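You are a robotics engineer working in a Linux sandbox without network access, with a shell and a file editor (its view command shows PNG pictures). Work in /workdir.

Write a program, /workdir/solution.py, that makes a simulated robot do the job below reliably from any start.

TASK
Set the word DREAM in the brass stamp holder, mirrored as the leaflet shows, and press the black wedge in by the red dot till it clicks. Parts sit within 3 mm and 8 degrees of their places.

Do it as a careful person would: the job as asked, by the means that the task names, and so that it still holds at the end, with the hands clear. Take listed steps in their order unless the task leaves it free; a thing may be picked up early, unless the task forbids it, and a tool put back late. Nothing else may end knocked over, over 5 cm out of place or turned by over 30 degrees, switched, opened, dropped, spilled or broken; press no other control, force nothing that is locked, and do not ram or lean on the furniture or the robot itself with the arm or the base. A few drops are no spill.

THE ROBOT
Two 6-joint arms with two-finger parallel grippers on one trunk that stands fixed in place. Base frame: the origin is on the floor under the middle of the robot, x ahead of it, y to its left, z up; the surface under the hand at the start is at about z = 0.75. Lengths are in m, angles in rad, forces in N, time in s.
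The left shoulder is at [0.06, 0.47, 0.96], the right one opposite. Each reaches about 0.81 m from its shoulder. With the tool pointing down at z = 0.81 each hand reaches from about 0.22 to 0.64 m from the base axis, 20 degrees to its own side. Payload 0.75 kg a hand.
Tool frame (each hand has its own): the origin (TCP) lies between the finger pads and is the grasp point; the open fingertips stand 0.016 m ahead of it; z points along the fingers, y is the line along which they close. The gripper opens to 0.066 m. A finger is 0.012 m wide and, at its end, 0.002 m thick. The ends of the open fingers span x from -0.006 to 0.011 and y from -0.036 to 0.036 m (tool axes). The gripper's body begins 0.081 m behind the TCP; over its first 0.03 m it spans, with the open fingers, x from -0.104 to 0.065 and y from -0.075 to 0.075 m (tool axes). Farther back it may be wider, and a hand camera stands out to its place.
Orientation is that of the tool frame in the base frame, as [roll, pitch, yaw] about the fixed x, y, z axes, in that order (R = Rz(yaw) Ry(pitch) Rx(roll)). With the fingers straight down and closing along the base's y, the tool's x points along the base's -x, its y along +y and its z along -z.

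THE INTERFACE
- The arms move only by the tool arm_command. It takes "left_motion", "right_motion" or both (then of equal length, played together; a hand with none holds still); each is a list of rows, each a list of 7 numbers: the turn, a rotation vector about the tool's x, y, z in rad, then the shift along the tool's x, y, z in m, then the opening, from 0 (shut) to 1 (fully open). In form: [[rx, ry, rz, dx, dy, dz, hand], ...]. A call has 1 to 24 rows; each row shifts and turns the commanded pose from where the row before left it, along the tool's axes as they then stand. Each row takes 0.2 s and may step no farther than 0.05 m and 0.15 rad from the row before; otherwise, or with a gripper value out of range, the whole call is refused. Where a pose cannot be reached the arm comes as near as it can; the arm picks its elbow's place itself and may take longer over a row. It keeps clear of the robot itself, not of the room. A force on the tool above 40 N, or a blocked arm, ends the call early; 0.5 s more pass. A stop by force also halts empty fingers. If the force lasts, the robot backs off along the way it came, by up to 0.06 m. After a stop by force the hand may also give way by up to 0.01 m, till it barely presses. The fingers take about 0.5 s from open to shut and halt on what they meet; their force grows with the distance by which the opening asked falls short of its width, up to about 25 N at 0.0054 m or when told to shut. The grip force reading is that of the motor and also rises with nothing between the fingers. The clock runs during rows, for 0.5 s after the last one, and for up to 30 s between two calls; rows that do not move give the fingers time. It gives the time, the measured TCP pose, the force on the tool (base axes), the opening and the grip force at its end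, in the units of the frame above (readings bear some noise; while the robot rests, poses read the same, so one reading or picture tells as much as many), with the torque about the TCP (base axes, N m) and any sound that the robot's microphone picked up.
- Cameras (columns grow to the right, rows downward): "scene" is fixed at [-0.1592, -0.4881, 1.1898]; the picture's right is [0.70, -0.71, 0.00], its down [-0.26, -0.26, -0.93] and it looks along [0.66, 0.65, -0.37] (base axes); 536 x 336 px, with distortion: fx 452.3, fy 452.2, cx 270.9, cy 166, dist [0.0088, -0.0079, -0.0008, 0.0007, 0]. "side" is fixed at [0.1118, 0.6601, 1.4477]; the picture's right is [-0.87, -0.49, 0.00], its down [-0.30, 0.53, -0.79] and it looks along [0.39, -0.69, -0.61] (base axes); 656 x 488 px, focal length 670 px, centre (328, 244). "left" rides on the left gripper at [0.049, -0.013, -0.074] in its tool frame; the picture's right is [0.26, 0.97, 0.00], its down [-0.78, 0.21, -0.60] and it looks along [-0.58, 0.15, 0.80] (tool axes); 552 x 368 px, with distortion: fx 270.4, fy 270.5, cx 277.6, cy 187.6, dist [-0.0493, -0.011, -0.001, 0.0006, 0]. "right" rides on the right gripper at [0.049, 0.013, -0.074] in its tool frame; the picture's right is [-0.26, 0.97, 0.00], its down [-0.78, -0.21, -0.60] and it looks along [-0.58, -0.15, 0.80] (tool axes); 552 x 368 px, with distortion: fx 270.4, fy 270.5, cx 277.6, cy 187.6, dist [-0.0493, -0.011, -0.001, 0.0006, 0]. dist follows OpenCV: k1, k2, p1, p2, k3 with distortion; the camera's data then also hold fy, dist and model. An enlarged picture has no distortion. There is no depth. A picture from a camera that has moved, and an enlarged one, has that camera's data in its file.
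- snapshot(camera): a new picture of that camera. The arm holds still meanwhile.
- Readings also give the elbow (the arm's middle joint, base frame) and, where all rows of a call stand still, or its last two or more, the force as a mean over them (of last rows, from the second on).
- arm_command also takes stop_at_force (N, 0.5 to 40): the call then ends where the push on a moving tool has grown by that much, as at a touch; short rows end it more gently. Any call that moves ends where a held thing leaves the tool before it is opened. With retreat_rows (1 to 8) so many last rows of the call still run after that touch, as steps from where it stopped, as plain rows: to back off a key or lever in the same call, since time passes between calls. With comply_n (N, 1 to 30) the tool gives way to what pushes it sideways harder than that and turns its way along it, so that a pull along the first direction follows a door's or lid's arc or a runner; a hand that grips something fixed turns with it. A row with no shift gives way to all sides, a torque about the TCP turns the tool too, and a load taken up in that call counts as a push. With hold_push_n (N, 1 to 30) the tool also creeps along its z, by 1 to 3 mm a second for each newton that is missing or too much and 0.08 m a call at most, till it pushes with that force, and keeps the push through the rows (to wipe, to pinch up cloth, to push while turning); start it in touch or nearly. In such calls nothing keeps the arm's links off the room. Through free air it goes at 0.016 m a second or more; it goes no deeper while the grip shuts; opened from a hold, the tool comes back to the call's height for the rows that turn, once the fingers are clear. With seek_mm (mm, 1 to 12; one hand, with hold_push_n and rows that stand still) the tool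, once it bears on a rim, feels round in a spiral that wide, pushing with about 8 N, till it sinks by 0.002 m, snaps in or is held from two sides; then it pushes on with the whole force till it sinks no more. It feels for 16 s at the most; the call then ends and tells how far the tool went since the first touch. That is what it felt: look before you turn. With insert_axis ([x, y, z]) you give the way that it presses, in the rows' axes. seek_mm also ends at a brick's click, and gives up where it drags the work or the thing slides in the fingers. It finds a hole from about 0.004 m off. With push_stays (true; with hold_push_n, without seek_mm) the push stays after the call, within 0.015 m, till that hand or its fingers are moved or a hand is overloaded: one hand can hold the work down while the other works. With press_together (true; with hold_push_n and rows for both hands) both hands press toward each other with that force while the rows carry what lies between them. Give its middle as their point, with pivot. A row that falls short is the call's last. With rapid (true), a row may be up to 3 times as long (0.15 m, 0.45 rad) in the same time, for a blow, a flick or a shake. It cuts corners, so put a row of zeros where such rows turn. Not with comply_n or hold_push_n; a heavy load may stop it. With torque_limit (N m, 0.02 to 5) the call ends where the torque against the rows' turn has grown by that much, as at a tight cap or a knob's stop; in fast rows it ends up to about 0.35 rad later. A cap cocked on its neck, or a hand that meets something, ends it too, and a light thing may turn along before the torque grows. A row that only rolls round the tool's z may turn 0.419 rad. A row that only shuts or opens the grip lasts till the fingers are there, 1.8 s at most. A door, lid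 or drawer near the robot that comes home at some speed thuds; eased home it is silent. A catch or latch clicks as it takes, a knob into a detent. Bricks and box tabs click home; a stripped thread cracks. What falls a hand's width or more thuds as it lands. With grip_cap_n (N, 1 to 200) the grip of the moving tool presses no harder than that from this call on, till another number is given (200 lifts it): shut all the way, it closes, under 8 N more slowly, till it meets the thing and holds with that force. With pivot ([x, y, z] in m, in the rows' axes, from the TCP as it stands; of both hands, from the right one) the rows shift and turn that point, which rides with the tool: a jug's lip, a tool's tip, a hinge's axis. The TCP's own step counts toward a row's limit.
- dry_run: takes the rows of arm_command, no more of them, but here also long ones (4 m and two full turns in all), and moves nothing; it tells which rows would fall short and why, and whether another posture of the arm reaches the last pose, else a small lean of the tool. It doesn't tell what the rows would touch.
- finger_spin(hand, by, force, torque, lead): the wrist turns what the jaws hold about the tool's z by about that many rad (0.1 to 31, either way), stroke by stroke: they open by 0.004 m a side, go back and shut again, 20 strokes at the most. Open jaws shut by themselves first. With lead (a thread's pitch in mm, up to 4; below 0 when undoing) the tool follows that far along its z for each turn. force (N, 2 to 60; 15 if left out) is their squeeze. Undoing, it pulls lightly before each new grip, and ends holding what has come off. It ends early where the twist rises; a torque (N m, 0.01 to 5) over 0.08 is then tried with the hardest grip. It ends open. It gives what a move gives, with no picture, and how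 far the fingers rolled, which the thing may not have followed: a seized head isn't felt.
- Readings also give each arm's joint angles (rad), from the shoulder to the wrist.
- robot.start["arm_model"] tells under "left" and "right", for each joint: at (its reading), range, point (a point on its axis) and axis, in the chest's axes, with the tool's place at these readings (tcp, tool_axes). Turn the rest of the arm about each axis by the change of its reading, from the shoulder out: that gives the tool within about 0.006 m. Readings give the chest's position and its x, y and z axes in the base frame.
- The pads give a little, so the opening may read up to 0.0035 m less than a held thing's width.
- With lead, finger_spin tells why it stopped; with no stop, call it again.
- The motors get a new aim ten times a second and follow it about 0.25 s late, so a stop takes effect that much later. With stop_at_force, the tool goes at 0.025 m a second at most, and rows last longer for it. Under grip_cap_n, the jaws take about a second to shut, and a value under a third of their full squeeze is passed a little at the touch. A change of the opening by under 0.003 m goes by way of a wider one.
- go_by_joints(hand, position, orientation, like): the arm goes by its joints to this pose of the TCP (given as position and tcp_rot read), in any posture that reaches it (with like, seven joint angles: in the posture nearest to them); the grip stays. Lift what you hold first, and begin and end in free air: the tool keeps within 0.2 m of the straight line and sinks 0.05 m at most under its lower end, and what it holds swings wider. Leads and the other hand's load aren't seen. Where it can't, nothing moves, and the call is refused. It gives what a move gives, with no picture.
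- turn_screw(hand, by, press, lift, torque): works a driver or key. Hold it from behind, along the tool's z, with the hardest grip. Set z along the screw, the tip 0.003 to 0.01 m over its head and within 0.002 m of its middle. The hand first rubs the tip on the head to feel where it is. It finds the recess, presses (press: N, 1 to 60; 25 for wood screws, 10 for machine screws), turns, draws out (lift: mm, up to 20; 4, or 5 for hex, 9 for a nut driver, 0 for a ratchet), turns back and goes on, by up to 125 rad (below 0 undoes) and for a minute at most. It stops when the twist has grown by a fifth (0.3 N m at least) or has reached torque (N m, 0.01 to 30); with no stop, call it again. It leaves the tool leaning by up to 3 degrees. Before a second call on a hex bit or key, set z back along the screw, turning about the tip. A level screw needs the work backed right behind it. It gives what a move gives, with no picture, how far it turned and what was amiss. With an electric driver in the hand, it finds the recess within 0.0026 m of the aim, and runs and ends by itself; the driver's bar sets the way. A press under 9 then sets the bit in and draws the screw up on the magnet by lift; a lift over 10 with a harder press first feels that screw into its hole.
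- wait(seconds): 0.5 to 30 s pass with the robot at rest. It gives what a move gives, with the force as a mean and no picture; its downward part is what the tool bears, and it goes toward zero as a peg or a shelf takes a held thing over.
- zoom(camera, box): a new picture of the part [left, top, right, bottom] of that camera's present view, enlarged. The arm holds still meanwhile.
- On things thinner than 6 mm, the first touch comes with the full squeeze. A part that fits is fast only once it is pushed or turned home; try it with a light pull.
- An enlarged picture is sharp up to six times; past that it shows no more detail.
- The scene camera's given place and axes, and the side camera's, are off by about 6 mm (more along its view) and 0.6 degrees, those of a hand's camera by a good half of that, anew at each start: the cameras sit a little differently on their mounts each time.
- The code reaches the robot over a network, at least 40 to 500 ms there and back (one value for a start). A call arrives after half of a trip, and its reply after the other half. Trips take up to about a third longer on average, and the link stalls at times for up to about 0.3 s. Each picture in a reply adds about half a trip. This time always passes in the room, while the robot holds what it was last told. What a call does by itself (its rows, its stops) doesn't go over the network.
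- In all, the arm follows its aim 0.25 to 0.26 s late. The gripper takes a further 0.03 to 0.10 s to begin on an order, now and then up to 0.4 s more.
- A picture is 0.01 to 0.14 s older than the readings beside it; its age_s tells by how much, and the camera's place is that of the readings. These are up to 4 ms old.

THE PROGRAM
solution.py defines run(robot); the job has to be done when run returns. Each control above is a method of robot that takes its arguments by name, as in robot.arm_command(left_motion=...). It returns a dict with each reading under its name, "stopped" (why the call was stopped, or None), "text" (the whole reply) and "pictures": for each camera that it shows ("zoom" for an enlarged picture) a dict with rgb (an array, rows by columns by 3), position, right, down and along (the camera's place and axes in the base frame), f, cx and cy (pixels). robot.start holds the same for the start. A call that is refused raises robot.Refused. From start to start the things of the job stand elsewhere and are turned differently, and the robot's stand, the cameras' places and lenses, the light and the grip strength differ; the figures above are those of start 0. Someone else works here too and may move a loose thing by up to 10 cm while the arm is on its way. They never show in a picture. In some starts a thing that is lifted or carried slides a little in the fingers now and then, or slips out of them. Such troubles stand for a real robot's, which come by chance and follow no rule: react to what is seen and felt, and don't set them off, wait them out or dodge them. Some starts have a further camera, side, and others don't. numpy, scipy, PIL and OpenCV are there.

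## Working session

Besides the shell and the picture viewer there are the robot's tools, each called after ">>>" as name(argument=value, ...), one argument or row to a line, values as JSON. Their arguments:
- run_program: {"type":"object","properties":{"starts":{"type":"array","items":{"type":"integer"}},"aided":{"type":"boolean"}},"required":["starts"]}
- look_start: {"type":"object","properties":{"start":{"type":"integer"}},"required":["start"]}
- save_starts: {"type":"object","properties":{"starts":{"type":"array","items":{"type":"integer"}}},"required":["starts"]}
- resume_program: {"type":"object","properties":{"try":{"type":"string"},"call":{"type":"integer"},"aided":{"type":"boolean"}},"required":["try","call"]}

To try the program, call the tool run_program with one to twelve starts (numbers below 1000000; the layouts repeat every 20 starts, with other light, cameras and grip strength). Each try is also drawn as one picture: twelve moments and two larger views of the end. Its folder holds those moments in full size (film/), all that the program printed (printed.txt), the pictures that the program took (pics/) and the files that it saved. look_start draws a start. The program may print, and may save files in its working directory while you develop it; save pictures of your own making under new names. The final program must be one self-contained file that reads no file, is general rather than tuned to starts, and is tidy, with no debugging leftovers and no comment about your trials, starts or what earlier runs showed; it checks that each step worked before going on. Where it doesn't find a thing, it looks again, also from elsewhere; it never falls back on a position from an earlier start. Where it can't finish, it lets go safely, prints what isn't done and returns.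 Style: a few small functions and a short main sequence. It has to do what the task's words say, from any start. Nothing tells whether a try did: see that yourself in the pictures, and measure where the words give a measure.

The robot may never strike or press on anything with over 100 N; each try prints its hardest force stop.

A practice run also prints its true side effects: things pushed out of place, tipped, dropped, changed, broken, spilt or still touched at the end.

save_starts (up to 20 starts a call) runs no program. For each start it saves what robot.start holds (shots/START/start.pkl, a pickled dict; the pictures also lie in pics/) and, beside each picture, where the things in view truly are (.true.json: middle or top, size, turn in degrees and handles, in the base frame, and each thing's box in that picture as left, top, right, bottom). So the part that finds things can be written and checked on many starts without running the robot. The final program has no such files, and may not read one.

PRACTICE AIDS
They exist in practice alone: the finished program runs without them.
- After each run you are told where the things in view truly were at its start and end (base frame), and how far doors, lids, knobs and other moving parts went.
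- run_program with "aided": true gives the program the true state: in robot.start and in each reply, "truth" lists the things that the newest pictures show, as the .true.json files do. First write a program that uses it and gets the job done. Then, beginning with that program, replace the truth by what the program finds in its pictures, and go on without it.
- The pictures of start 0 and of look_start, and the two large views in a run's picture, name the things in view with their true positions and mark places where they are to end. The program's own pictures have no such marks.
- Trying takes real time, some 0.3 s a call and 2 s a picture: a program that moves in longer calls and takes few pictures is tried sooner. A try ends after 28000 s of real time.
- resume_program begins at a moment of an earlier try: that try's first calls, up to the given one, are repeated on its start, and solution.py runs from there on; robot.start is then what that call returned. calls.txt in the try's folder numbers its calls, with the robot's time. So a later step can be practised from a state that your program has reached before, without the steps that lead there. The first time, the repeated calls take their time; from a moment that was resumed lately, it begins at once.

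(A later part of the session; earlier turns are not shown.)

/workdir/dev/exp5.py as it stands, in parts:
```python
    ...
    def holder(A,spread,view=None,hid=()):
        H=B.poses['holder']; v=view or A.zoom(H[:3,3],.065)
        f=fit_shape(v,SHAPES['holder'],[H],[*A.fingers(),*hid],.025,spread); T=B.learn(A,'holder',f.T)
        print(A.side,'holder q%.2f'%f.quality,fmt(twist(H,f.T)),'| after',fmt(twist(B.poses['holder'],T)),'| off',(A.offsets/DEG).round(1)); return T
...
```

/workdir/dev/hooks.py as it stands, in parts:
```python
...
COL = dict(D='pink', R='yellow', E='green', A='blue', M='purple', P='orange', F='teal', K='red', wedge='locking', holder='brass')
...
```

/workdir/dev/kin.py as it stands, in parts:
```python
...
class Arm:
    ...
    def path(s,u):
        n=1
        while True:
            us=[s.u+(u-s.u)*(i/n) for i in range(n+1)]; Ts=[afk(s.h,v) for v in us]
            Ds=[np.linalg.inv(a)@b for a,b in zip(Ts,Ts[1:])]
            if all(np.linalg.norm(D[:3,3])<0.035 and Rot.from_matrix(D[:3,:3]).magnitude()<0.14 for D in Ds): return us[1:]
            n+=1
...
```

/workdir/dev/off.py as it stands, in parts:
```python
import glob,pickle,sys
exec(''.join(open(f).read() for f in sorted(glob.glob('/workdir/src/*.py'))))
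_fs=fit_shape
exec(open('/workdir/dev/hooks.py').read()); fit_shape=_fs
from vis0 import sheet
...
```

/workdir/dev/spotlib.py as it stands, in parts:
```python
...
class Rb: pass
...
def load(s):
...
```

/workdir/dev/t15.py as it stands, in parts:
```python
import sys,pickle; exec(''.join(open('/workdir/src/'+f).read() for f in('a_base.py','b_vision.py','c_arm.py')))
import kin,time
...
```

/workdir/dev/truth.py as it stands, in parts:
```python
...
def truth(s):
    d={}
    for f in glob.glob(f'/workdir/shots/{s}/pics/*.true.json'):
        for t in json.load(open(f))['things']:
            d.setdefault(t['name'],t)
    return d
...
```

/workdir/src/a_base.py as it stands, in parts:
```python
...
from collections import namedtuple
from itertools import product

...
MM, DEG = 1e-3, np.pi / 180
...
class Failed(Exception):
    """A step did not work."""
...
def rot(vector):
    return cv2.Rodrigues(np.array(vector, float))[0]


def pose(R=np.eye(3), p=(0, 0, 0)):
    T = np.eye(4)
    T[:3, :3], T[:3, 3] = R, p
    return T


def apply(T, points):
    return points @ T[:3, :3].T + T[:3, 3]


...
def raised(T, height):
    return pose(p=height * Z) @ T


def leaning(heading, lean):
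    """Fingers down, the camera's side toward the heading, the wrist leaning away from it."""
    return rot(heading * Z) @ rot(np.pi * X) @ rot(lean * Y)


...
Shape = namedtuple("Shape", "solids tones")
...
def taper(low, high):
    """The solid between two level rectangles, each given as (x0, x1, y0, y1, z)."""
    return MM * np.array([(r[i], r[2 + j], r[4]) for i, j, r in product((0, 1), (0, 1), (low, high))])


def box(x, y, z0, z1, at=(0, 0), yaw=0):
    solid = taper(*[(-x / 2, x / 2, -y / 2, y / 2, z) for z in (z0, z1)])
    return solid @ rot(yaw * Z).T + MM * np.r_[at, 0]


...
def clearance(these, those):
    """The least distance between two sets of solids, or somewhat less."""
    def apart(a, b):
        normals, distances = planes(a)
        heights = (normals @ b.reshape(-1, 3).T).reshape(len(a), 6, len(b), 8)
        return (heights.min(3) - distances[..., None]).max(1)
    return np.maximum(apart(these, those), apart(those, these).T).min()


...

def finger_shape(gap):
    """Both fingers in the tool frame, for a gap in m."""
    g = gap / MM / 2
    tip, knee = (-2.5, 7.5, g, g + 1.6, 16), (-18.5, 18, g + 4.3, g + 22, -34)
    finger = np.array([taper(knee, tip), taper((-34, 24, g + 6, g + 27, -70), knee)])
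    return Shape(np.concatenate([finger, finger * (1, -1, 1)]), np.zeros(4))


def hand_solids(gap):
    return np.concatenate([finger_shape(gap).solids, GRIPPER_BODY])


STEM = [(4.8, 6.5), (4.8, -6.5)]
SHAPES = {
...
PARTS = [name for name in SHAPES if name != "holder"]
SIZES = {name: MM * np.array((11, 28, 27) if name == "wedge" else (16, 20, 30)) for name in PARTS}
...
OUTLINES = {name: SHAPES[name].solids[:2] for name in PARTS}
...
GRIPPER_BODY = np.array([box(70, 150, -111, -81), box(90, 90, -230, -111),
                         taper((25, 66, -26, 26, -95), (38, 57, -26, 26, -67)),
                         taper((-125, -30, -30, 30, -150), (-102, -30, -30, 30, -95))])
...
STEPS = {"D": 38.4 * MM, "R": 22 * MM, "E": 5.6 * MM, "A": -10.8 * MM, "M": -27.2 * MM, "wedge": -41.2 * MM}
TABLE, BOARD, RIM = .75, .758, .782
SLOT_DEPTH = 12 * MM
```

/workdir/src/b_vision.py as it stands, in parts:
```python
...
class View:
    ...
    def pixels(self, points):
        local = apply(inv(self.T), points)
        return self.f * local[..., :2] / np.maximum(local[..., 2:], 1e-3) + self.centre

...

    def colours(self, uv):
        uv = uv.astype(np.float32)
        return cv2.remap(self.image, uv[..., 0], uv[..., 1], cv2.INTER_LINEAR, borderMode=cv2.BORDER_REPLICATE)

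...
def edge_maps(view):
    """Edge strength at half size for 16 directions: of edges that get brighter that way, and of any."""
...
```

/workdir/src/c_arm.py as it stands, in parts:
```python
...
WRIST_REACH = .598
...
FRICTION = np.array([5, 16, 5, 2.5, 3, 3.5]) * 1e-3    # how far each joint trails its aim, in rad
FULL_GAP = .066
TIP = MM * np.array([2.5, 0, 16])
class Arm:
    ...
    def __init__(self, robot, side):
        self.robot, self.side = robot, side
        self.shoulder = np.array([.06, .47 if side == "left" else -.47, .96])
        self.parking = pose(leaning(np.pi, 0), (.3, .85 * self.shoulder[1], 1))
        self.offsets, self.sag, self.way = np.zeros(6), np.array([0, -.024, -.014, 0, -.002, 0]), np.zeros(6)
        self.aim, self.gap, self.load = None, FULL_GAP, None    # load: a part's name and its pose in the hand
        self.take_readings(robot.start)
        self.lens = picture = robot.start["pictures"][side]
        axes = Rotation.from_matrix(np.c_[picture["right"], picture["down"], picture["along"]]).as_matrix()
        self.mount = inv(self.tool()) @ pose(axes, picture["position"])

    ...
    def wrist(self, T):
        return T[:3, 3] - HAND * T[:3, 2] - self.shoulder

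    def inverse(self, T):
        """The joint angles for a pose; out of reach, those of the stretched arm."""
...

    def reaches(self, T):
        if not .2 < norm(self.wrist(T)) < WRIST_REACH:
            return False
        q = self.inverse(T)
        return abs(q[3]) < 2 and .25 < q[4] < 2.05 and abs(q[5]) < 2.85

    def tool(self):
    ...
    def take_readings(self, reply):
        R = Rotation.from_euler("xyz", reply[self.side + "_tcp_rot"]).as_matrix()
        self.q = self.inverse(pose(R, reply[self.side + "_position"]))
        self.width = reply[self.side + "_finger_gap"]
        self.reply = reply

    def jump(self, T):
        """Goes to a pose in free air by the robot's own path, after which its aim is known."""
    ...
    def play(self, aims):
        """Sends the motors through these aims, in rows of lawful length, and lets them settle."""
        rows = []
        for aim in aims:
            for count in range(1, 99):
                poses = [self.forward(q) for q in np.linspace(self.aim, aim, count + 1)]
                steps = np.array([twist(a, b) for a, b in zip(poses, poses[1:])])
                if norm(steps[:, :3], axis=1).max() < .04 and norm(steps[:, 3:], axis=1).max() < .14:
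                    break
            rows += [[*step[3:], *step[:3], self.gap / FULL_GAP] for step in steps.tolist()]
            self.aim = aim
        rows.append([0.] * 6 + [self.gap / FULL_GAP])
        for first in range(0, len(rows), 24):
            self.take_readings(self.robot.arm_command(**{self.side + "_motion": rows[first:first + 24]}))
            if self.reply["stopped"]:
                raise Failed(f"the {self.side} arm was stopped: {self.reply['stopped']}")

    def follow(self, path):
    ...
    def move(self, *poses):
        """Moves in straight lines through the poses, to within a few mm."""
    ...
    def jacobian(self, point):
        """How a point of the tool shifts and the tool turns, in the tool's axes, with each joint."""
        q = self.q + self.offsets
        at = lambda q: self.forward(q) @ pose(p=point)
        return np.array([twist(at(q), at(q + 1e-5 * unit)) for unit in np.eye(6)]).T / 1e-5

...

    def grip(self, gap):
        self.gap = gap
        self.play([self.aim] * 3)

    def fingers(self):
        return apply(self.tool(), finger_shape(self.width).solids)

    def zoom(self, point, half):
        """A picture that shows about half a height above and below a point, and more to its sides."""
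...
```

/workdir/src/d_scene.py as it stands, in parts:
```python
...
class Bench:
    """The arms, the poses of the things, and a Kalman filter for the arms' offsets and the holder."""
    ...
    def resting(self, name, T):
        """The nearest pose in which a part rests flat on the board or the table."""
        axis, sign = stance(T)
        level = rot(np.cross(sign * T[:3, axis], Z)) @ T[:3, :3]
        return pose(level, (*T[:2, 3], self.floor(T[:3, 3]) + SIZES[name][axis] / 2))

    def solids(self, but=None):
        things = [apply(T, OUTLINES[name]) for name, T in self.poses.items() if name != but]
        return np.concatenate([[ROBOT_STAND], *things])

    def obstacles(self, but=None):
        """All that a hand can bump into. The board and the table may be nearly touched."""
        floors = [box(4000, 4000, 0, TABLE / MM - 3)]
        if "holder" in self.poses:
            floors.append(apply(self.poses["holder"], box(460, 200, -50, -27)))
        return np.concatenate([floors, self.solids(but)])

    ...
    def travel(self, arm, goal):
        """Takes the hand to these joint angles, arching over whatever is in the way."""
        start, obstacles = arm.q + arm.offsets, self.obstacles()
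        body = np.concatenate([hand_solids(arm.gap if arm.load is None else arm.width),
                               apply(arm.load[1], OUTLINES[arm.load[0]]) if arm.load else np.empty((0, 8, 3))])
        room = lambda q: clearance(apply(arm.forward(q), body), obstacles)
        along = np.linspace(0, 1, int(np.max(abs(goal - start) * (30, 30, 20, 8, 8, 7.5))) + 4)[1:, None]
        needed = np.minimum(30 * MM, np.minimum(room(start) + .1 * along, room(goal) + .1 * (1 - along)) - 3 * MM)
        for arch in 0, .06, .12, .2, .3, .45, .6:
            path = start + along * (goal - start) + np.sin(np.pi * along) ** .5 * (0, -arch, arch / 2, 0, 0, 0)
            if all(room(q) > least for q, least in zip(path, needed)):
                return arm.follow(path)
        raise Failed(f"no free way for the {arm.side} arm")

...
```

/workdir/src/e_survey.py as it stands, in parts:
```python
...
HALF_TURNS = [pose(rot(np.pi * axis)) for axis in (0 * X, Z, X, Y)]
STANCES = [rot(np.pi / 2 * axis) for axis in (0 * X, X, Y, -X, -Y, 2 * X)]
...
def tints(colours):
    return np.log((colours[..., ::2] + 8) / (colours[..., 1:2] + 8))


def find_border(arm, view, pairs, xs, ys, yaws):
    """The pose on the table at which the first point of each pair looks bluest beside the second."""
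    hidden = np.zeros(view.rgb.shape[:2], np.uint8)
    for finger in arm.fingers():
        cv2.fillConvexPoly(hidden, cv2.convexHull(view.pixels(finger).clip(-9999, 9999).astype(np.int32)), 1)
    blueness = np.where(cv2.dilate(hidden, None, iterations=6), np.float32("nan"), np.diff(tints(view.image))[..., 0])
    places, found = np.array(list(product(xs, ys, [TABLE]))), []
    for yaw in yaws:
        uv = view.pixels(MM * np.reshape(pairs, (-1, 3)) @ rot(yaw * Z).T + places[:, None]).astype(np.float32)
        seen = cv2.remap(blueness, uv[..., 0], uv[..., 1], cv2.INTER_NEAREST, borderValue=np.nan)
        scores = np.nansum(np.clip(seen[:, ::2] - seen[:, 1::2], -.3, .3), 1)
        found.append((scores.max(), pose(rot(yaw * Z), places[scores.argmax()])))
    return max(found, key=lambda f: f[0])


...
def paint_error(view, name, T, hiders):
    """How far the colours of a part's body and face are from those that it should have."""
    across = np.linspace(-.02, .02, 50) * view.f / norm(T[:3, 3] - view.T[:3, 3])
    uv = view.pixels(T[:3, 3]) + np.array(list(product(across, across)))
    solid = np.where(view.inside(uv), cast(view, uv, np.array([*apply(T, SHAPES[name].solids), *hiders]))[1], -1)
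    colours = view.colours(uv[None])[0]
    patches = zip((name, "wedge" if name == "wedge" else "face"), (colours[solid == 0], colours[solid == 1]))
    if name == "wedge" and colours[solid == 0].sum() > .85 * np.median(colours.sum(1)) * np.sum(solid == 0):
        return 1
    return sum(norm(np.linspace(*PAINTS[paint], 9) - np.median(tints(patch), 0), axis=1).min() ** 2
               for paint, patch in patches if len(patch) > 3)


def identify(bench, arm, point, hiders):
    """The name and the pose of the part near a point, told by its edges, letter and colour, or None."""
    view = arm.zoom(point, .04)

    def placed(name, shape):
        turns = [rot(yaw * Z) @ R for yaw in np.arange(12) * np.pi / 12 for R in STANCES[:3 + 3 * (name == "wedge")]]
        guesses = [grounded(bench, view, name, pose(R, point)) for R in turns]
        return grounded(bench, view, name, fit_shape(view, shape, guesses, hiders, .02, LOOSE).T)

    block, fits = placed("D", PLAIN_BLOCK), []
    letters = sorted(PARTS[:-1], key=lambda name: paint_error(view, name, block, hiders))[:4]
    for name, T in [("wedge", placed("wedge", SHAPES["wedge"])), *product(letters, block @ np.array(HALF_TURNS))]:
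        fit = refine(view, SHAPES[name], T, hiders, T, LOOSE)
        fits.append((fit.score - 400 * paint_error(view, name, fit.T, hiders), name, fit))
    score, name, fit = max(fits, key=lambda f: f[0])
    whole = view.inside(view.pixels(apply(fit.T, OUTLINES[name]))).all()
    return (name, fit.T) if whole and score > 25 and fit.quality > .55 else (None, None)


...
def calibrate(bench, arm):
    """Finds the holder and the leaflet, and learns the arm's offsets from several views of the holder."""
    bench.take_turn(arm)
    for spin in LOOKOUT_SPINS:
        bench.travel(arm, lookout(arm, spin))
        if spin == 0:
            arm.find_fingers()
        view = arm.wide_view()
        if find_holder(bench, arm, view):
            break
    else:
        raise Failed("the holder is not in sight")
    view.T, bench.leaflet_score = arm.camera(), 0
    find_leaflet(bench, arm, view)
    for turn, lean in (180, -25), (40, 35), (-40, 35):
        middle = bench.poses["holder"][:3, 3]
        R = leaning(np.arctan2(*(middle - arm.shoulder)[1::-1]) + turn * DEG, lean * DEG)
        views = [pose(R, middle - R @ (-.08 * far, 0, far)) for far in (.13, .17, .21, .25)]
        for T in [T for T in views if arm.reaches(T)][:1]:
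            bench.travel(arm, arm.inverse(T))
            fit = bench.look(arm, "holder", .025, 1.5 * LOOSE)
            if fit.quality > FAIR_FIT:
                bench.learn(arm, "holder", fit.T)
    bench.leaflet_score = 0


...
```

View /workdir/view/a.png

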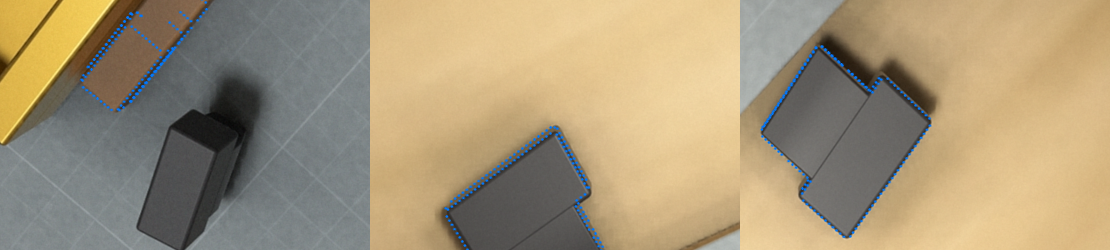

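```bash
cd /workdir && python3 - <<'E'
def sub(f,a,b):
    p='/workdir/src/'+f; s=open(p).read(); assert a in s,(f,a); open(p,'w').write(s.replace(a,b))
sub('e_survey.py','''    if name == "wedge" and colours[solid == 0].sum() > .85 * np.median(colours.sum(1)) * np.sum(solid == 0):
''','''    if name == "wedge" and colours[solid == 0].sum() > .75 * np.percentile(colours.sum(1), 80) * np.sum(solid == 0):
''')
sub('e_survey.py','np.linspace(-.02, .02, 50)','np.linspace(-.024, .024, 56)')
sub('e_survey.py','''    hidden = np.zeros(view.rgb.shape[:2], np.uint8)
    for finger in arm.fingers():
        cv2.fillConvexPoly(hidden, cv2.convexHull(view.pixels(finger).clip(-9999, 9999).astype(np.int32)), 1)
    blueness = np.where(cv2.dilate(hidden, None, iterations=6), np.float32("nan"), np.diff(tints(view.image))[..., 0])
''','''    blueness = np.where(view.covered(arm.fingers()), np.float32("nan"), np.diff(tints(view.image))[..., 0])
''')
sub('e_survey.py','''    view = arm.zoom(point, .04)

''','''    view = arm.zoom(point, .04)
    edge_maps(view)[:, view.covered(hiders)[::2, ::2]] = 0

''')
sub('b_vision.py','''    def colours(self, uv):''','''    def covered(self, solids):
        """Which pixels show one of the solids or lie close to one."""
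        mask = np.zeros(self.rgb.shape[:2], np.uint8)
        for solid in solids:
            cv2.fillConvexPoly(mask, cv2.convexHull(self.pixels(solid).clip(-9999, 9999).astype(np.int32)), 1)
        return cv2.dilate(mask, None, iterations=6) > 0

    def colours(self, uv):''')
sub('a_base.py','''    """The least distance between two sets of solids, or somewhat less."""''','''    """The distance from these solids to each of those, or somewhat less."""''')
sub('a_base.py','apart(those, these).T).min()','apart(those, these).T).min(0)')
sub('d_scene.py','body), obstacles)','body), obstacles).min()')
sub('c_arm.py','''    def reaches(self, T):
        if not .2 < norm(self.wrist(T)) < WRIST_REACH:
            return False
        q = self.inverse(T)
        return abs(q[3]) < 2 and .25 < q[4] < 2.05 and abs(q[5]) < 2.85
''','''    def strain(self, T):
        """How near a pose is to the arm's limits: 0 if well within them, infinite if beyond."""
        reach = norm(self.wrist(T))
        if not .25 < reach < WRIST_REACH:
            return np.inf
        _, _, _, roll, pitch, spin = abs(self.inverse(T))
        near = np.array([(reach - .56) / .04, (roll - 1.5) / .5, (.6 - pitch) / .35, (pitch - 1.75) / .3, (spin - 2.5) / .35])
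        return np.sum(near.clip(0) ** 2) if near.max() < 1 else np.inf
''')
sub('e_survey.py','if arm.reaches(T)]','if arm.strain(T) < np.inf]')
sub('c_arm.py','''        self.reply = reply
''','''        self.reply = reply
        self.clicked |= "click" in reply["text"]
''')
sub('c_arm.py','''        self.take_readings(robot.start)
''','''        self.clicked = False
        self.take_readings(robot.start)
''')
sub('c_arm.py','''            if self.reply["stopped"]:
''','''            if self.reply["stopped"]:
                self.aim = None
''')
sub('c_arm.py','''    def grip(self, gap):''','''    def push(self, force, point, start):
        """Aims so far beyond an earlier aim that a point of the tool pushes with this force."""
        torques = self.jacobian(point)[:3].T @ (force @ self.tool()[:3, :3])
        self.play([start + torques / STIFFNESS] * 2)

    def relax(self):
        self.way = np.zeros(6)
        self.play([self.q + self.sag])

    def grip(self, gap):''')
sub('c_arm.py','''FULL_GAP = .066''','''STIFFNESS = np.array([43, 265, 227, 10.4, 37, 10.4])    # of each joint, in N m per rad
FULL_GAP = .066''')
E
cat > src/f_plan.py <<'E'


# ---------------------------------------------------------------- planning grips
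# A grip is the tool's pose in a part's frame. A part goes into the holder with the fingers across
# the slot. Where it can't be taken that way, it is first set down in a better pose.

Move = namedtuple("Move", "cost arm grip goal")
FINGER_ROOM = 12 * MM
SEATING_LEANS = np.arange(15, 41, 5)


def grips(name):
    """The grips with which a part can be seated, followed by those that serve to turn it."""
    high, middle = ((0, 0, 6), (0, 0, 6)) if name == "wedge" else ((-2.5, 0, 8), (0, 0, 0))
    ways = [(180, lean, high) for lean in SEATING_LEANS] + list(product(range(0, 360, 90), range(0, 360, 10), [middle]))
    return [pose(leaning(heading * DEG, lean * DEG), MM * np.array(tip)) @ pose(p=-TIP) for heading, lean, tip in ways]


def grip_width(name, grip):
    return SIZES[name] @ abs(grip[:3, 1])


def hovering(T):
    return raised(T @ pose(p=-.03 * Z), .035)


def seat(name, holder, along=0., height=-SLOT_DEPTH):
    """A part's pose with its foot at some height over the rim, and some way along from its place."""
    return holder @ pose(p=(STEPS[name] + along, 0, height + SIZES[name][2] / 2))


def grip_costs(arms, name, T, choices, obstacles):
    """What each arm and grip that can take a part at pose T costs in strain, lean and lack of room."""
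    costs = {}
    for k, grip in enumerate(choices):
        tool = T @ grip
        if tool[2, 2] > -.6 or abs(tool[2, 1]) > .3:
            continue
        strains = {arm: arm.strain(tool) + arm.strain(hovering(tool)) for arm in arms}
        if min(strains.values()) < np.inf:
            hand = hand_solids(grip_width(name, grip) + FINGER_ROOM)
            room = clearance(np.concatenate([apply(tool, hand), apply(hovering(tool), hand)]), obstacles)
            cost = .5 * np.sum(((16 * MM - room).clip(0) / (12 * MM)) ** 2) + .4 * (1 - tool[2, 2] ** 2)
            if room.min() > 3 * MM:
                costs.update({(arm, k): cost + .15 * strain for arm, strain in strains.items() if strain < np.inf})
    return costs


def free_spots(bench, name):
    """The roomiest spot in each of four strips of the table in front of the board."""
    others = bench.solids(but=name)
    room = lambda spot: min(clearance(box(1, 1, 0, 30)[None] + spot, others).min(), .09) - .05 * abs(spot[0] - .33)
    xs = np.arange(.27, bench.poses["holder"][0, 3] - .135, .015)
    strips = [map(np.array, product(xs, np.arange(y, y + .09, .015), [TABLE])) for y in (-.24, -.14, -.04, .06)]
    return [spot for spot in (max(strip, key=room) for strip in strips) if room(spot) > .035]


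def resting_poses(bench, name, stances):
    turns = [rot(yaw * Z) @ R for yaw in np.arange(0, 360, 20) * DEG for R in stances]
    return [bench.resting(name, pose(R, spot)) for spot in free_spots(bench, name) for R in turns]


def plan(bench, name):
    """The first move on the cheapest way into the holder. Its goal is None if it seats the part."""
    T, choices, obstacles = bench.poses[name], grips(name), bench.obstacles(but=name)
    seating = choices[:len(SEATING_LEANS)]
    onward = {key: (cost, None) for key, cost in grip_costs(
        [bench.right], name, seat(name, bench.poses["holder"], height=0), seating, bench.obstacles(name, *bench.done)).items()}
    starts = [(half, grip_costs(bench.arms, name, T @ half, choices, obstacles)) for half in HALF_TURNS[:1 + (name == "wedge")]]

    def best():
        moves = [Move(cost + onward[arm, k][0], arm, half @ choices[k], onward[arm, k][1] and onward[arm, k][1][0] @ half)
                 for half, costs in starts for (arm, k), cost in costs.items() if (arm, k) in onward]
        return min(moves, key=lambda move: move.cost, default=Move(np.inf, None, None, None))

    if best().cost > 1.5:
        stops = [(stop, grip_costs(bench.arms, name, stop, choices, obstacles))
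                 for stop in resting_poses(bench, name, STANCES[:1] if T[2, 2] > .9 else STANCES[:5])]
        for stop, costs in 3 * stops:
            rest = 1 + min((cost + onward[key][0] for key, cost in costs.items() if key in onward), default=np.inf)
            onward.update({key: (cost + rest, [stop]) for key, cost in costs.items() if cost + rest < onward.get(key, [np.inf])[0]})
    if best().cost == np.inf:
        raise Failed(f"no way to take {name}")
    return best()
E
python3 - <<'E'
def sub(f,a,b):
    p='/workdir/src/'+f; s=open(p).read(); assert a in s,(f,a); open(p,'w').write(s.replace(a,b))
sub('d_scene.py','''    def solids(self, but=None):
        things = [apply(T, OUTLINES[name]) for name, T in self.poses.items() if name != but]''','''    def solids(self, *but):
        things = [apply(T, OUTLINES[name]) for name, T in self.poses.items() if name not in but]''')
sub('d_scene.py','def obstacles(self, but=None):','def obstacles(self, *but):')
sub('d_scene.py','self.solids(but)])','self.solids(*but)])')
sub('f_plan.py','bench.solids(but=name)','bench.solids(name)')
sub('f_plan.py','bench.obstacles(but=name)','bench.obstacles(name)')
E
cat > dev/t31.py <<'E'
from spotlib import *
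from multiprocessing import Pool
def layout(s):
    r=Rb(); r.start=pickle.load(open(f'shots/{s}/start.pkl','rb')); B=Bench(r); tr={t['name'].split()[0]:t for t in truth(s).values()}
    B.poses['holder']=H=pose(rot(-np.pi/2*Z),[*tr['brass']['centre'][:2],RIM])
    B.poses['leaflet']=pose(rot(tr['stamp']['yaw']*DEG*Z),[*tr['stamp']['centre'][:2],TABLE]) if 'stamp' in tr else pose(H[:3,:3],(H[0,3]+.26,H[1,3],TABLE))
    if s==6: B.poses['leaflet']=pose(rot(-96*DEG*Z),(.815,-.045,TABLE))
    LY={3:(1,169),6:(1,-171),12:(0,-7),14:(0,162),16:(0,-86),17:(0,-170),18:(0,-13),19:(1,-160)}
    for n in PARTS:
        if COL[n] not in tr: continue
        t=tr[COL[n]]; R=rot(t['yaw']*DEG*Z)
        if t['tilt']>30:
            ax,a=LY[s]; z=rot(a*DEG*Z)@X; R=np.c_[Z,np.cross(z,Z),z] if ax==0 else np.c_[np.cross(Z,z),Z,z]
        B.poses[n]=B.resting(n,pose(R,t['centre']))
    return B
def job(s):
    B=layout(s); o=f'{s:2d}'; t=time.process_time()
    for n in STEPS:
        o+=f' {n[0]}:'
        for _ in range(5):
            try: m=plan(B,n)
            except Failed: o+='FAIL'; break
            tool=B.poses[n]@m.grip; ln=lambda T:round(np.arcsin(T[2,0])/DEG)
            o+=f'{m.arm.side[0]}{ln(tool)}'+(f'>{ln(m.goal@m.grip)},' if m.goal is not None else '')+(f'({m.cost:.1f})' if _==0 else '')
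            if m.goal is None: break
            B.poses[n]=m.goal
        B.poses[n]=seat(n,B.poses['holder']); B.done.append(n)
    return o+' t%.0f'%(time.process_time()-t)
if __name__=='__main__':
    with Pool(2) as P: print('\n'.join(P.map(job,range(20),1)))
E
time OMP_NUM_THREADS=1 OPENBLAS_NUM_THREADS=1 python3 dev/t31.py
```

```text
 0 D:r20(0.1) R:l0>0,(1.1)r25 E:r30(0.2) A:r30(0.2) M:r30(0.4) w:r30(0.5) t4
 1 D:r-20>-20,(1.2)r15 R:l10>10,(1.1)r15 E:r0>0,(1.1)r15 A:r20>20,(1.1)r15 M:r40(0.4) w:r15(0.1) t15
 2 D:l-20>-20,(1.3)r15 R:l0>0,(1.1)r15 E:r15(0.1) A:l0>0,(1.1)r20 M:l0>0,(1.2)r25 w:r25(0.4) t16
 3 D:r20(0.1) R:l10>10,(2.8)l40>-50,r25 E:r25(0.2) A:l35>35,(1.5)r30 M:r25(0.6) w:r0>0,(1.3)r35 t28
 4 D:r15(0.1) R:l-10>-10,(1.3)r25 E:r20(0.2) A:r0>0,(1.2)r30 M:r35(0.3) w:l0>0,(1.3)r35 t12
 5 D:r20(0.1) R:r0>0,(1.1)r25 E:r20(0.4) A:FAIL M:r35(0.3) w:r35(0.4) t8
 6 D:r30(0.4) R:r30>30,(1.9)r25 E:r30(0.3) A:r40>-50,(1.9)r35 M:r30(0.5) w:r40(0.4) t14
 7 D:r15(0.1) R:r15(0.4) E:r-10>-10,(1.1)r15 A:r30(0.3) M:l-30>-30,(1.3)r15 w:r15(0.1) t8
 8 D:r20(0.1) R:r-10>-10,(1.3)r25 E:r0>0,(1.2)r25 A:l0>0,(1.2)r30 M:r35(0.3) w:r0>0,(1.3)r35 t16
 9 D:r40>40,(1.9)r20 R:r25(0.3) E:l10>10,(1.2)r25 A:l0>0,(1.2)r30 M:r10>10,(1.3)r35 w:r30(0.4) t17
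10 D:r20(0.1) R:r25(0.2) E:r0>0,(1.2)r25 A:r30(0.2) M:l-10>-10,(1.3)r35 w:r30(0.4) t8
11 D:r30(0.3) R:l0>0,(1.2)r25 E:r10>10,(1.2)r25 A:r25(0.4) M:r-10>-10,(1.3)r35 w:r30(0.4) t12
12 D:r25(0.2) R:r25(0.1) E:FAIL A:r25(0.3) M:r0>0,(1.3)r35 w:r35(0.4) t15
13 D:r35(0.4) R:r15(0.1) E:r15(0.1) A:r15(0.2) M:l0>0,(1.1)r25 w:r30(0.4) t4
14 D:r25(0.4) R:r25(0.2) E:l10>10,(1.3)r30 A:l10>10,(2.1)r-50 M:l-30>-30,(1.8)r35 w:r35(1.2) t19
15 D:r0>0,(1.2)r20 R:r20(0.2) E:r10>10,(1.5)r25 A:r30(0.3) M:r0>0,(1.3)r35 w:r30(0.5) t12
16 D:r-50(0.8) R:l0>0,(1.1)r25 E:r25(0.2) A:FAIL M:r25(0.4) w:r30(0.5) t8
17 D:r15(0.1) R:r15(0.1) E:r15(0.1) A:l0>0,(1.1)r15 M:r15(0.1) w:r10>10,(2.5)r-50 t15
18 D:r15(0.1) R:FAIL E:r15(0.1) A:l10>10,(1.1)r20 M:l-10>-10,(1.2)r25 w:r25(0.2) t20
19 D:r15(0.1) R:r40(0.4) E:r10>10,(2.8)r40>-50,r15 A:r20(0.1) M:r25(0.1) w:r25(0.2) t21
real	2m30.478s
user	4m31.909s
sys	0m0.240s
```

```bash
cd /workdir && cat > dev/t32.py <<'E'
from t31 import *
for s,n in((12,'E'),(18,'R'),(5,'A'),(16,'A')):
    B=layout(s); T=B.poses[n]
    for d in list(STEPS)[:list(STEPS).index(n)]: B.poses[d]=seat(d,B.poses['holder'])
    names=['table','board','stand']+[k for k in B.poses if k!=n for _ in OUTLINES[k]]; ob=B.obstacles(n); print('--',s,n,T[:3,3],[p[:2].round(2).tolist() for p in free_spots(B,n)])
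    for k,g in enumerate(grips(n)):
        tool=T@g
        if tool[2,2]>-.6 or abs(tool[2,1])>.3: continue
        for A in B.arms:
            st=A.strain(tool)+A.strain(hovering(tool))
            if st<np.inf:
                r=clearance(apply(tool,hand_solids(grip_width(n,g)+FINGER_ROOM)),ob); print(f'{A.side[0]} h{np.arctan2(tool[1,0],tool[0,0])/DEG:.0f} l{np.arcsin(tool[2,0])/DEG:.0f} s{st:.1f} {names[r.argmin()]} {r.min()/MM:.0f}',end='; ')
    print()
E
python3 dev/t32.py
```

```text
-- 12 E [0.635 0.168 0.758] [[0.33, -0.24], [0.27, -0.14], [0.33, 0.03], [0.33, 0.06]]
l h173 l-50 s0.8 F -12; l h173 l-40 s0.3 F -0; l h173 l-30 s0.0 board 1; l h173 l-20 s0.5 board 1; l h-7 l20 s0.8 board 1; l h-7 l30 s0.0 board 0; l h-7 l40 s0.4 board -0; l h-7 l50 s0.8 board -6; 
-- 18 R [ 0.624 -0.237  0.758] [[0.33, -0.24], [0.29, -0.14], [0.27, -0.02], [0.27, 0.14]]
r h167 l-50 s0.0 K -1; r h167 l-40 s0.0 board 2; r h167 l-30 s0.0 board 2; r h167 l-20 s0.0 board 2; r h167 l-10 s0.6 board 2; r h-13 l10 s0.4 board 2; r h-13 l20 s0.0 board 2; r h-13 l30 s0.0 board 2; r h-13 l40 s0.0 board 1; r h-13 l50 s0.0 K -9; 
-- 5 A [ 0.576 -0.022  0.773] [[0.33, -0.24], [0.27, -0.14], [0.33, 0.03], [0.33, 0.06]]
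l h-61 l40 s0.3 holder -5; l h-61 l50 s0.7 P -7; r h29 l30 s1.6 holder -3; r h29 l40 s0.5 holder -6; l h119 l-50 s0.7 holder -5; l h119 l-40 s0.4 holder -3; r h-151 l-40 s0.3 holder -4; r h-151 l-30 s0.3 holder 0; 
-- 16 A [ 0.55  -0.044  0.773] [[0.33, -0.24], [0.27, -0.14], [0.27, 0.02], [0.33, 0.1]]
r h70 l20 s0.8 holder -3; r h70 l25 s0.1 holder -3; r h70 l30 s0.0 holder -4; r h70 l35 s0.0 holder -4; r h70 l40 s0.0 holder -4; r h-110 l-50 s0.1 holder -12; r h-110 l-40 s0.0 holder -11; r h-110 l-30 s0.0 holder -10; r h-110 l-20 s0.9 holder -8; r h-20 l40 s1.3 D -11; l h-20 l40 s0.6 D -11; r h-20 l50 s0.8 D -13; l h-20 l50 s0.1 D -13; r h70 l20 s0.6 holder -8; r h70 l30 s0.0 holder -10; r h70 l40 s0.0 holder -11; r h70 l50 s0.1 holder -12; r h160 l-50 s0.9 D -11; l h160 l-50 s0.1 D -11; r h160 l-40 s1.4 D -7; l h160 l-40 s0.8 D -7; 
```

```bash
cd /workdir && cat > dev/ed.py <<'E'
def sub(f,a,b):
    import glob
    p=glob.glob('/workdir/src/'+f+'*')[0]; s=open(p).read(); assert s.count(a)==1,(f,s.count(a),a); open(p,'w').write(s.replace(a,b))
def between(f,a,b,new):
    import glob
    p=glob.glob('/workdir/src/'+f+'*')[0]; s=open(p).read(); i=s.index(a); j=s.index(b,i+1) if b else len(s); open(p,'w').write(s[:i]+new+s[j:])
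E
python3 - <<'E'
import sys; sys.path.insert(0,'/workdir/dev')
from ed import *
between('a','def finger_shape','STEM = [','''def finger_shape(gap, cuts=(-70, -34, 16)):
    """Both fingers in the tool frame, for a gap in m, in slices between the cuts."""
    g = gap / MM / 2
    sections = np.array([(-34, 24, g + 6, g + 27, -70), (-18.5, 18, g + 4.3, g + 22, -34), (-2.5, 7.5, g, g + 1.6, 16)])
    sections = np.transpose([np.interp(cuts, sections[:, 4], column) for column in sections.T])
    finger = np.array([taper(low, high) for low, high in zip(sections, sections[1:])])
    return Shape(np.concatenate([finger, finger * (1, -1, 1)]), np.zeros(2 * len(finger)))


@cache
def hand_solids(gap):
    return np.concatenate([finger_shape(gap, (-70, -52, -34, -20, -8, 2, 10, 16)).solids, GRIPPER_BODY])


''')
sub('a','from itertools','from functools import cache\nfrom itertools')
between('f','def grips(name)','def grip_width','''def grips(name):
    """The grips with which a part can be seated, followed by those that serve to turn it."""
    ways = [(180, lean, (0, 0, 6) if name == "wedge" else (-2.5, 0, 8)) for lean in SEATING_LEANS]
    ways += [(heading, lean, (0, 0, 6 if name == "wedge" or abs(lean) <= 50 else 0))
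             for heading in range(0, 360, 90) for lean in (-35, 35, *range(-180, 180, 10))]
    return [pose(leaning(heading * DEG, lean * DEG), MM * np.array(tip)) @ pose(p=-TIP) for heading, lean, tip in ways]


''')
E
python3 dev/t32.py
```

```text
-- 12 E [0.635 0.168 0.758] [[0.33, -0.24], [0.27, -0.14], [0.33, 0.03], [0.33, 0.06]]
l h173 l-50 s0.8 F -12; l h173 l-40 s0.3 F -0; l h173 l-30 s0.0 table 9; l h173 l-20 s0.5 table 9; l h-7 l20 s0.8 table 9; l h-7 l30 s0.0 table 8; l h-7 l40 s0.4 board 8; l h-7 l50 s0.8 board -6; 
-- 18 R [ 0.624 -0.237  0.758] [[0.33, -0.24], [0.29, -0.14], [0.27, -0.02], [0.27, 0.14]]
r h167 l-50 s0.0 K -1; r h167 l-40 s0.0 board 4; r h167 l-30 s0.0 board 5; r h167 l-20 s0.0 board 6; r h167 l-10 s0.6 board 7; r h-13 l10 s0.4 board 7; r h-13 l20 s0.0 board 6; r h-13 l30 s0.0 board 5; r h-13 l40 s0.0 board 3; r h-13 l50 s0.0 K -7; 
-- 5 A [ 0.576 -0.022  0.773] [[0.33, -0.24], [0.27, -0.14], [0.33, 0.03], [0.33, 0.06]]
l h-61 l35 s1.3 holder 9; l h-61 l40 s0.3 holder 7; l h-61 l50 s0.7 P -7; r h29 l35 s0.8 E 8; r h29 l30 s1.6 holder 11; r h29 l40 s0.4 E 3; l h119 l-35 s1.3 holder 11; l h119 l-50 s0.6 holder 6; l h119 l-40 s0.4 holder 9; r h-151 l-35 s0.0 holder 11; r h-151 l-40 s0.2 E 8; r h-151 l-30 s0.3 holder 13; 
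-- 16 A [ 0.55  -0.044  0.773] [[0.33, -0.24], [0.27, -0.14], [0.27, 0.02], [0.33, 0.1]]
r h70 l20 s0.8 D 1; r h70 l25 s0.1 D 1; r h70 l30 s0.0 D 0; r h70 l35 s0.0 D -0; r h70 l40 s0.0 holder -1; r h-110 l-35 s0.0 holder -1; r h-110 l-50 s0.1 holder -2; r h-110 l-40 s0.0 holder -2; r h-110 l-30 s0.0 holder -1; r h-110 l-20 s0.9 holder 0; r h-20 l40 s1.3 D -5; l h-20 l40 s0.6 D -5; r h-20 l50 s0.8 D -10; l h-20 l50 s0.1 D -10; r h70 l35 s0.0 holder -2; r h70 l20 s0.7 holder 0; r h70 l30 s0.0 holder -1; r h70 l40 s0.0 holder -2; r h70 l50 s0.1 holder -2; r h160 l-50 s0.8 D -7; l h160 l-50 s0.1 D -7; r h160 l-40 s1.4 D -3; l h160 l-40 s0.8 D -3; 
```

```bash
cd /workdir && python3 - <<'E'
import sys; sys.path.insert(0,'/workdir/dev')
from ed import *
sub('f','if room.min() > 3 * MM:','if room.min() > 0:')
sub('f','''cost = .5 * np.sum(((16 * MM - room).clip(0) / (12 * MM)) ** 2)''','''cost = np.sum((1 - room / (16 * MM)).clip(0) ** 3) * 2''')
sub('f','abs(lean) <= 50 else 0','abs(lean) <= 50 else 0')
between('f','def plan(bench',None,'''def plan(bench, name, aside=False):
    """The first move on the cheapest way into the holder. Its goal is None if it seats the part."""
    T, choices, obstacles = bench.poses[name], grips(name), bench.obstacles(name)
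    twins = HALF_TURNS[:2 if name == "wedge" else 1]
    starts = [(twin, grip_costs(bench.arms, name, T @ twin, choices, obstacles)) for twin in twins]
    seating = grip_costs([bench.right], name, seat(name, bench.poses["holder"], height=0),
                         choices[:len(SEATING_LEANS)], bench.obstacles(name, *bench.done))
    onward = {key: (cost, None) for key, cost in seating.items()}

    def best_move():
        moves = [Move(np.inf, None, None, None)]
        for twin, costs in starts:
            for arm, k in costs.keys() & onward.keys():
                rest, goal = onward[arm, k]
                if goal is not None or not aside:
                    moves.append(Move(costs[arm, k] + rest, arm, twin @ choices[k], None if goal is None else goal @ twin))
        return min(moves, key=lambda move: move.cost)

    if best_move().cost > 1.5:
        stops = [(stop, grip_costs(bench.arms, name, stop, choices, obstacles))
                 for stop in resting_poses(bench, name, STANCES[:1] if T[2, 2] > .9 else STANCES[:5])]
        for stop, costs in 3 * stops:
            rest = 1 + min((costs[key] + onward[key][0] for key in costs.keys() & onward.keys()), default=np.inf)
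            for key, cost in costs.items():
                if cost + rest < onward.get(key, [np.inf])[0]:
                    onward[key] = cost + rest, stop
    if best_move().cost == np.inf:
        raise Failed(f"no way to take {name}")
    return best_move()


def will_be_crowded(bench, name):
    """Whether the letters that go in before a part would make it harder to take."""
    earlier = [apply(seat(other, bench.poses["holder"]), OUTLINES[other]) for other in STEPS if STEPS[other] > STEPS[name]]
    now, later = (min(grip_costs(bench.arms, name, bench.poses[name], grips(name), obstacles).values(), default=9)
                  for obstacles in (bench.obstacles(name), np.concatenate([bench.obstacles(name), *earlier])))
    return later > now + .4
''')
E
python3 - <<'E'
p='/workdir/dev/t31.py'; s=open(p).read()
s=s.replace('''    for n in STEPS:
        o+=f''','''    for n in STEPS:
        if will_be_crowded(B,n):
            m=plan(B,n,True); tool=B.poses[n]@m.grip; o+=f' [{n} {m.arm.side[0]} h{np.arctan2(tool[1,0],tool[0,0])/DEG:.0f} l{np.arcsin(tool[2,0])/DEG:.0f} {m.cost:.1f}]'; B.poses[n]=m.goal
    for n in STEPS:
        o+=f''')
open(p,'w').write(s)
E
time OMP_NUM_THREADS=1 OPENBLAS_NUM_THREADS=1 python3 dev/t31.py
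```

```text
 0 D:r20(0.1) R:l0>0,(1.1)r25 E:r30(0.2) A:r30(0.2) M:r30(0.4) w:r35(0.3) t8
 1 D:r-10>-10,(1.1)r15 R:l10>10,(1.1)r15 E:r0>0,(1.1)r15 A:r15(0.1) M:r40(0.4) w:r15(0.1) t20
 2 D:l-20>-20,(1.1)r15 R:l0>0,(1.1)r15 E:r15(0.1) A:l0>0,(1.1)r20 M:l0>0,(1.2)r25 w:r25(0.4) t26
 3 D:r20(0.1) R:l0>0,(2.7)l40>-50,r25 E:r25(0.2) A:l30>30,(1.5)r30 M:r25(0.6) w:r0>0,(1.3)r35 t42
 4 D:r15(0.1) R:l-20>-20,(1.2)r25 E:r20(0.2) A:r0>0,(1.2)r30 M:r35(0.3) w:l0>0,(1.3)r35 t20
 5 D:r20(0.1) R:r0>0,(1.1)r25 E:r20(0.3) A:r-30>-30,(1.5)r30 M:r35(0.3) w:r35(0.3) t13
 6 D:r30(0.4) R:r35>35,(1.6)r25 E:r30(0.3) A:r-40>50,(1.8)r35 M:r30(0.5) w:r40(0.4) t20
 7 D:r15(0.1) R:r15(0.3) E:r-10>-10,(1.1)r15 A:r30(0.3) M:l-30>-30,(1.3)r15 w:r15(0.1) t13
 8 D:r20(0.1) R:r-20>-20,(1.3)r25 E:r0>0,(1.2)r25 A:l0>0,(1.2)r30 M:r35(0.3) w:r0>0,(1.3)r35 t25
 9 D:r40>40,(1.6)r20 R:r25(0.3) E:l0>0,(1.2)r25 A:l0>0,(1.2)r30 M:r-10>-10,(1.3)r35 w:r30(0.4) t24
10 D:r20(0.1) R:r25(0.2) E:r0>0,(1.2)r25 A:r30(0.2) M:l10>10,(1.3)r35 w:r30(0.4) t14
11 D:r30(0.3) R:l0>0,(1.2)r25 E:r0>0,(1.2)r25 A:r25(0.4) M:r0>0,(1.3)r35 w:r30(0.4) t19
12 D:r25(0.2) R:r25(0.1) E:l-20>-20,(2.9)r-50 A:r25(0.3) M:r0>0,(1.3)r35 w:r35(0.4) t23
13 D:r35(0.4) R:r15(0.1) E:r15(0.1) A:r15(0.2) M:l0>0,(1.1)r25 w:r30(0.4) t8
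14 D:r25(0.3) R:r25(0.2) E:l10>10,(1.3)r30 A:l-40>50,(2.2)r25 M:l-35>-35,(1.7)r35 w:r0>0,(1.4)r40 t35
15 D:r0>0,(1.1)r20 R:r20(0.2) E:r0>0,(1.4)r25 A:r30(0.3) M:r0>0,(1.3)r35 w:r30(0.5) t19
16 [A r h70 l20 2.7] D:r-50(1.1) R:l0>0,(1.1)r25 E:r25(0.2) A:r30(0.2) M:r25(0.4) w:r30(0.5) t13
17 D:r15(0.1) R:r15(0.1) E:r15(0.1) A:l0>0,(1.1)r15 M:r15(0.1) w:r0>0,(2.6)r-50 t23
18 D:r15(0.1) R:r-10>-10,(2.8)r-50 E:r15(0.1) A:l-10>-10,(1.1)r20 M:l0>0,(1.1)r25 w:r25(0.2) t28
19 D:r15(0.1) R:r40(0.4) E:r0>0,(2.6)r40>-50,r15 A:r20(0.1) M:r25(0.1) w:r25(0.2) t29
real	3m42.824s
user	6m59.518s
sys	0m0.162s
```

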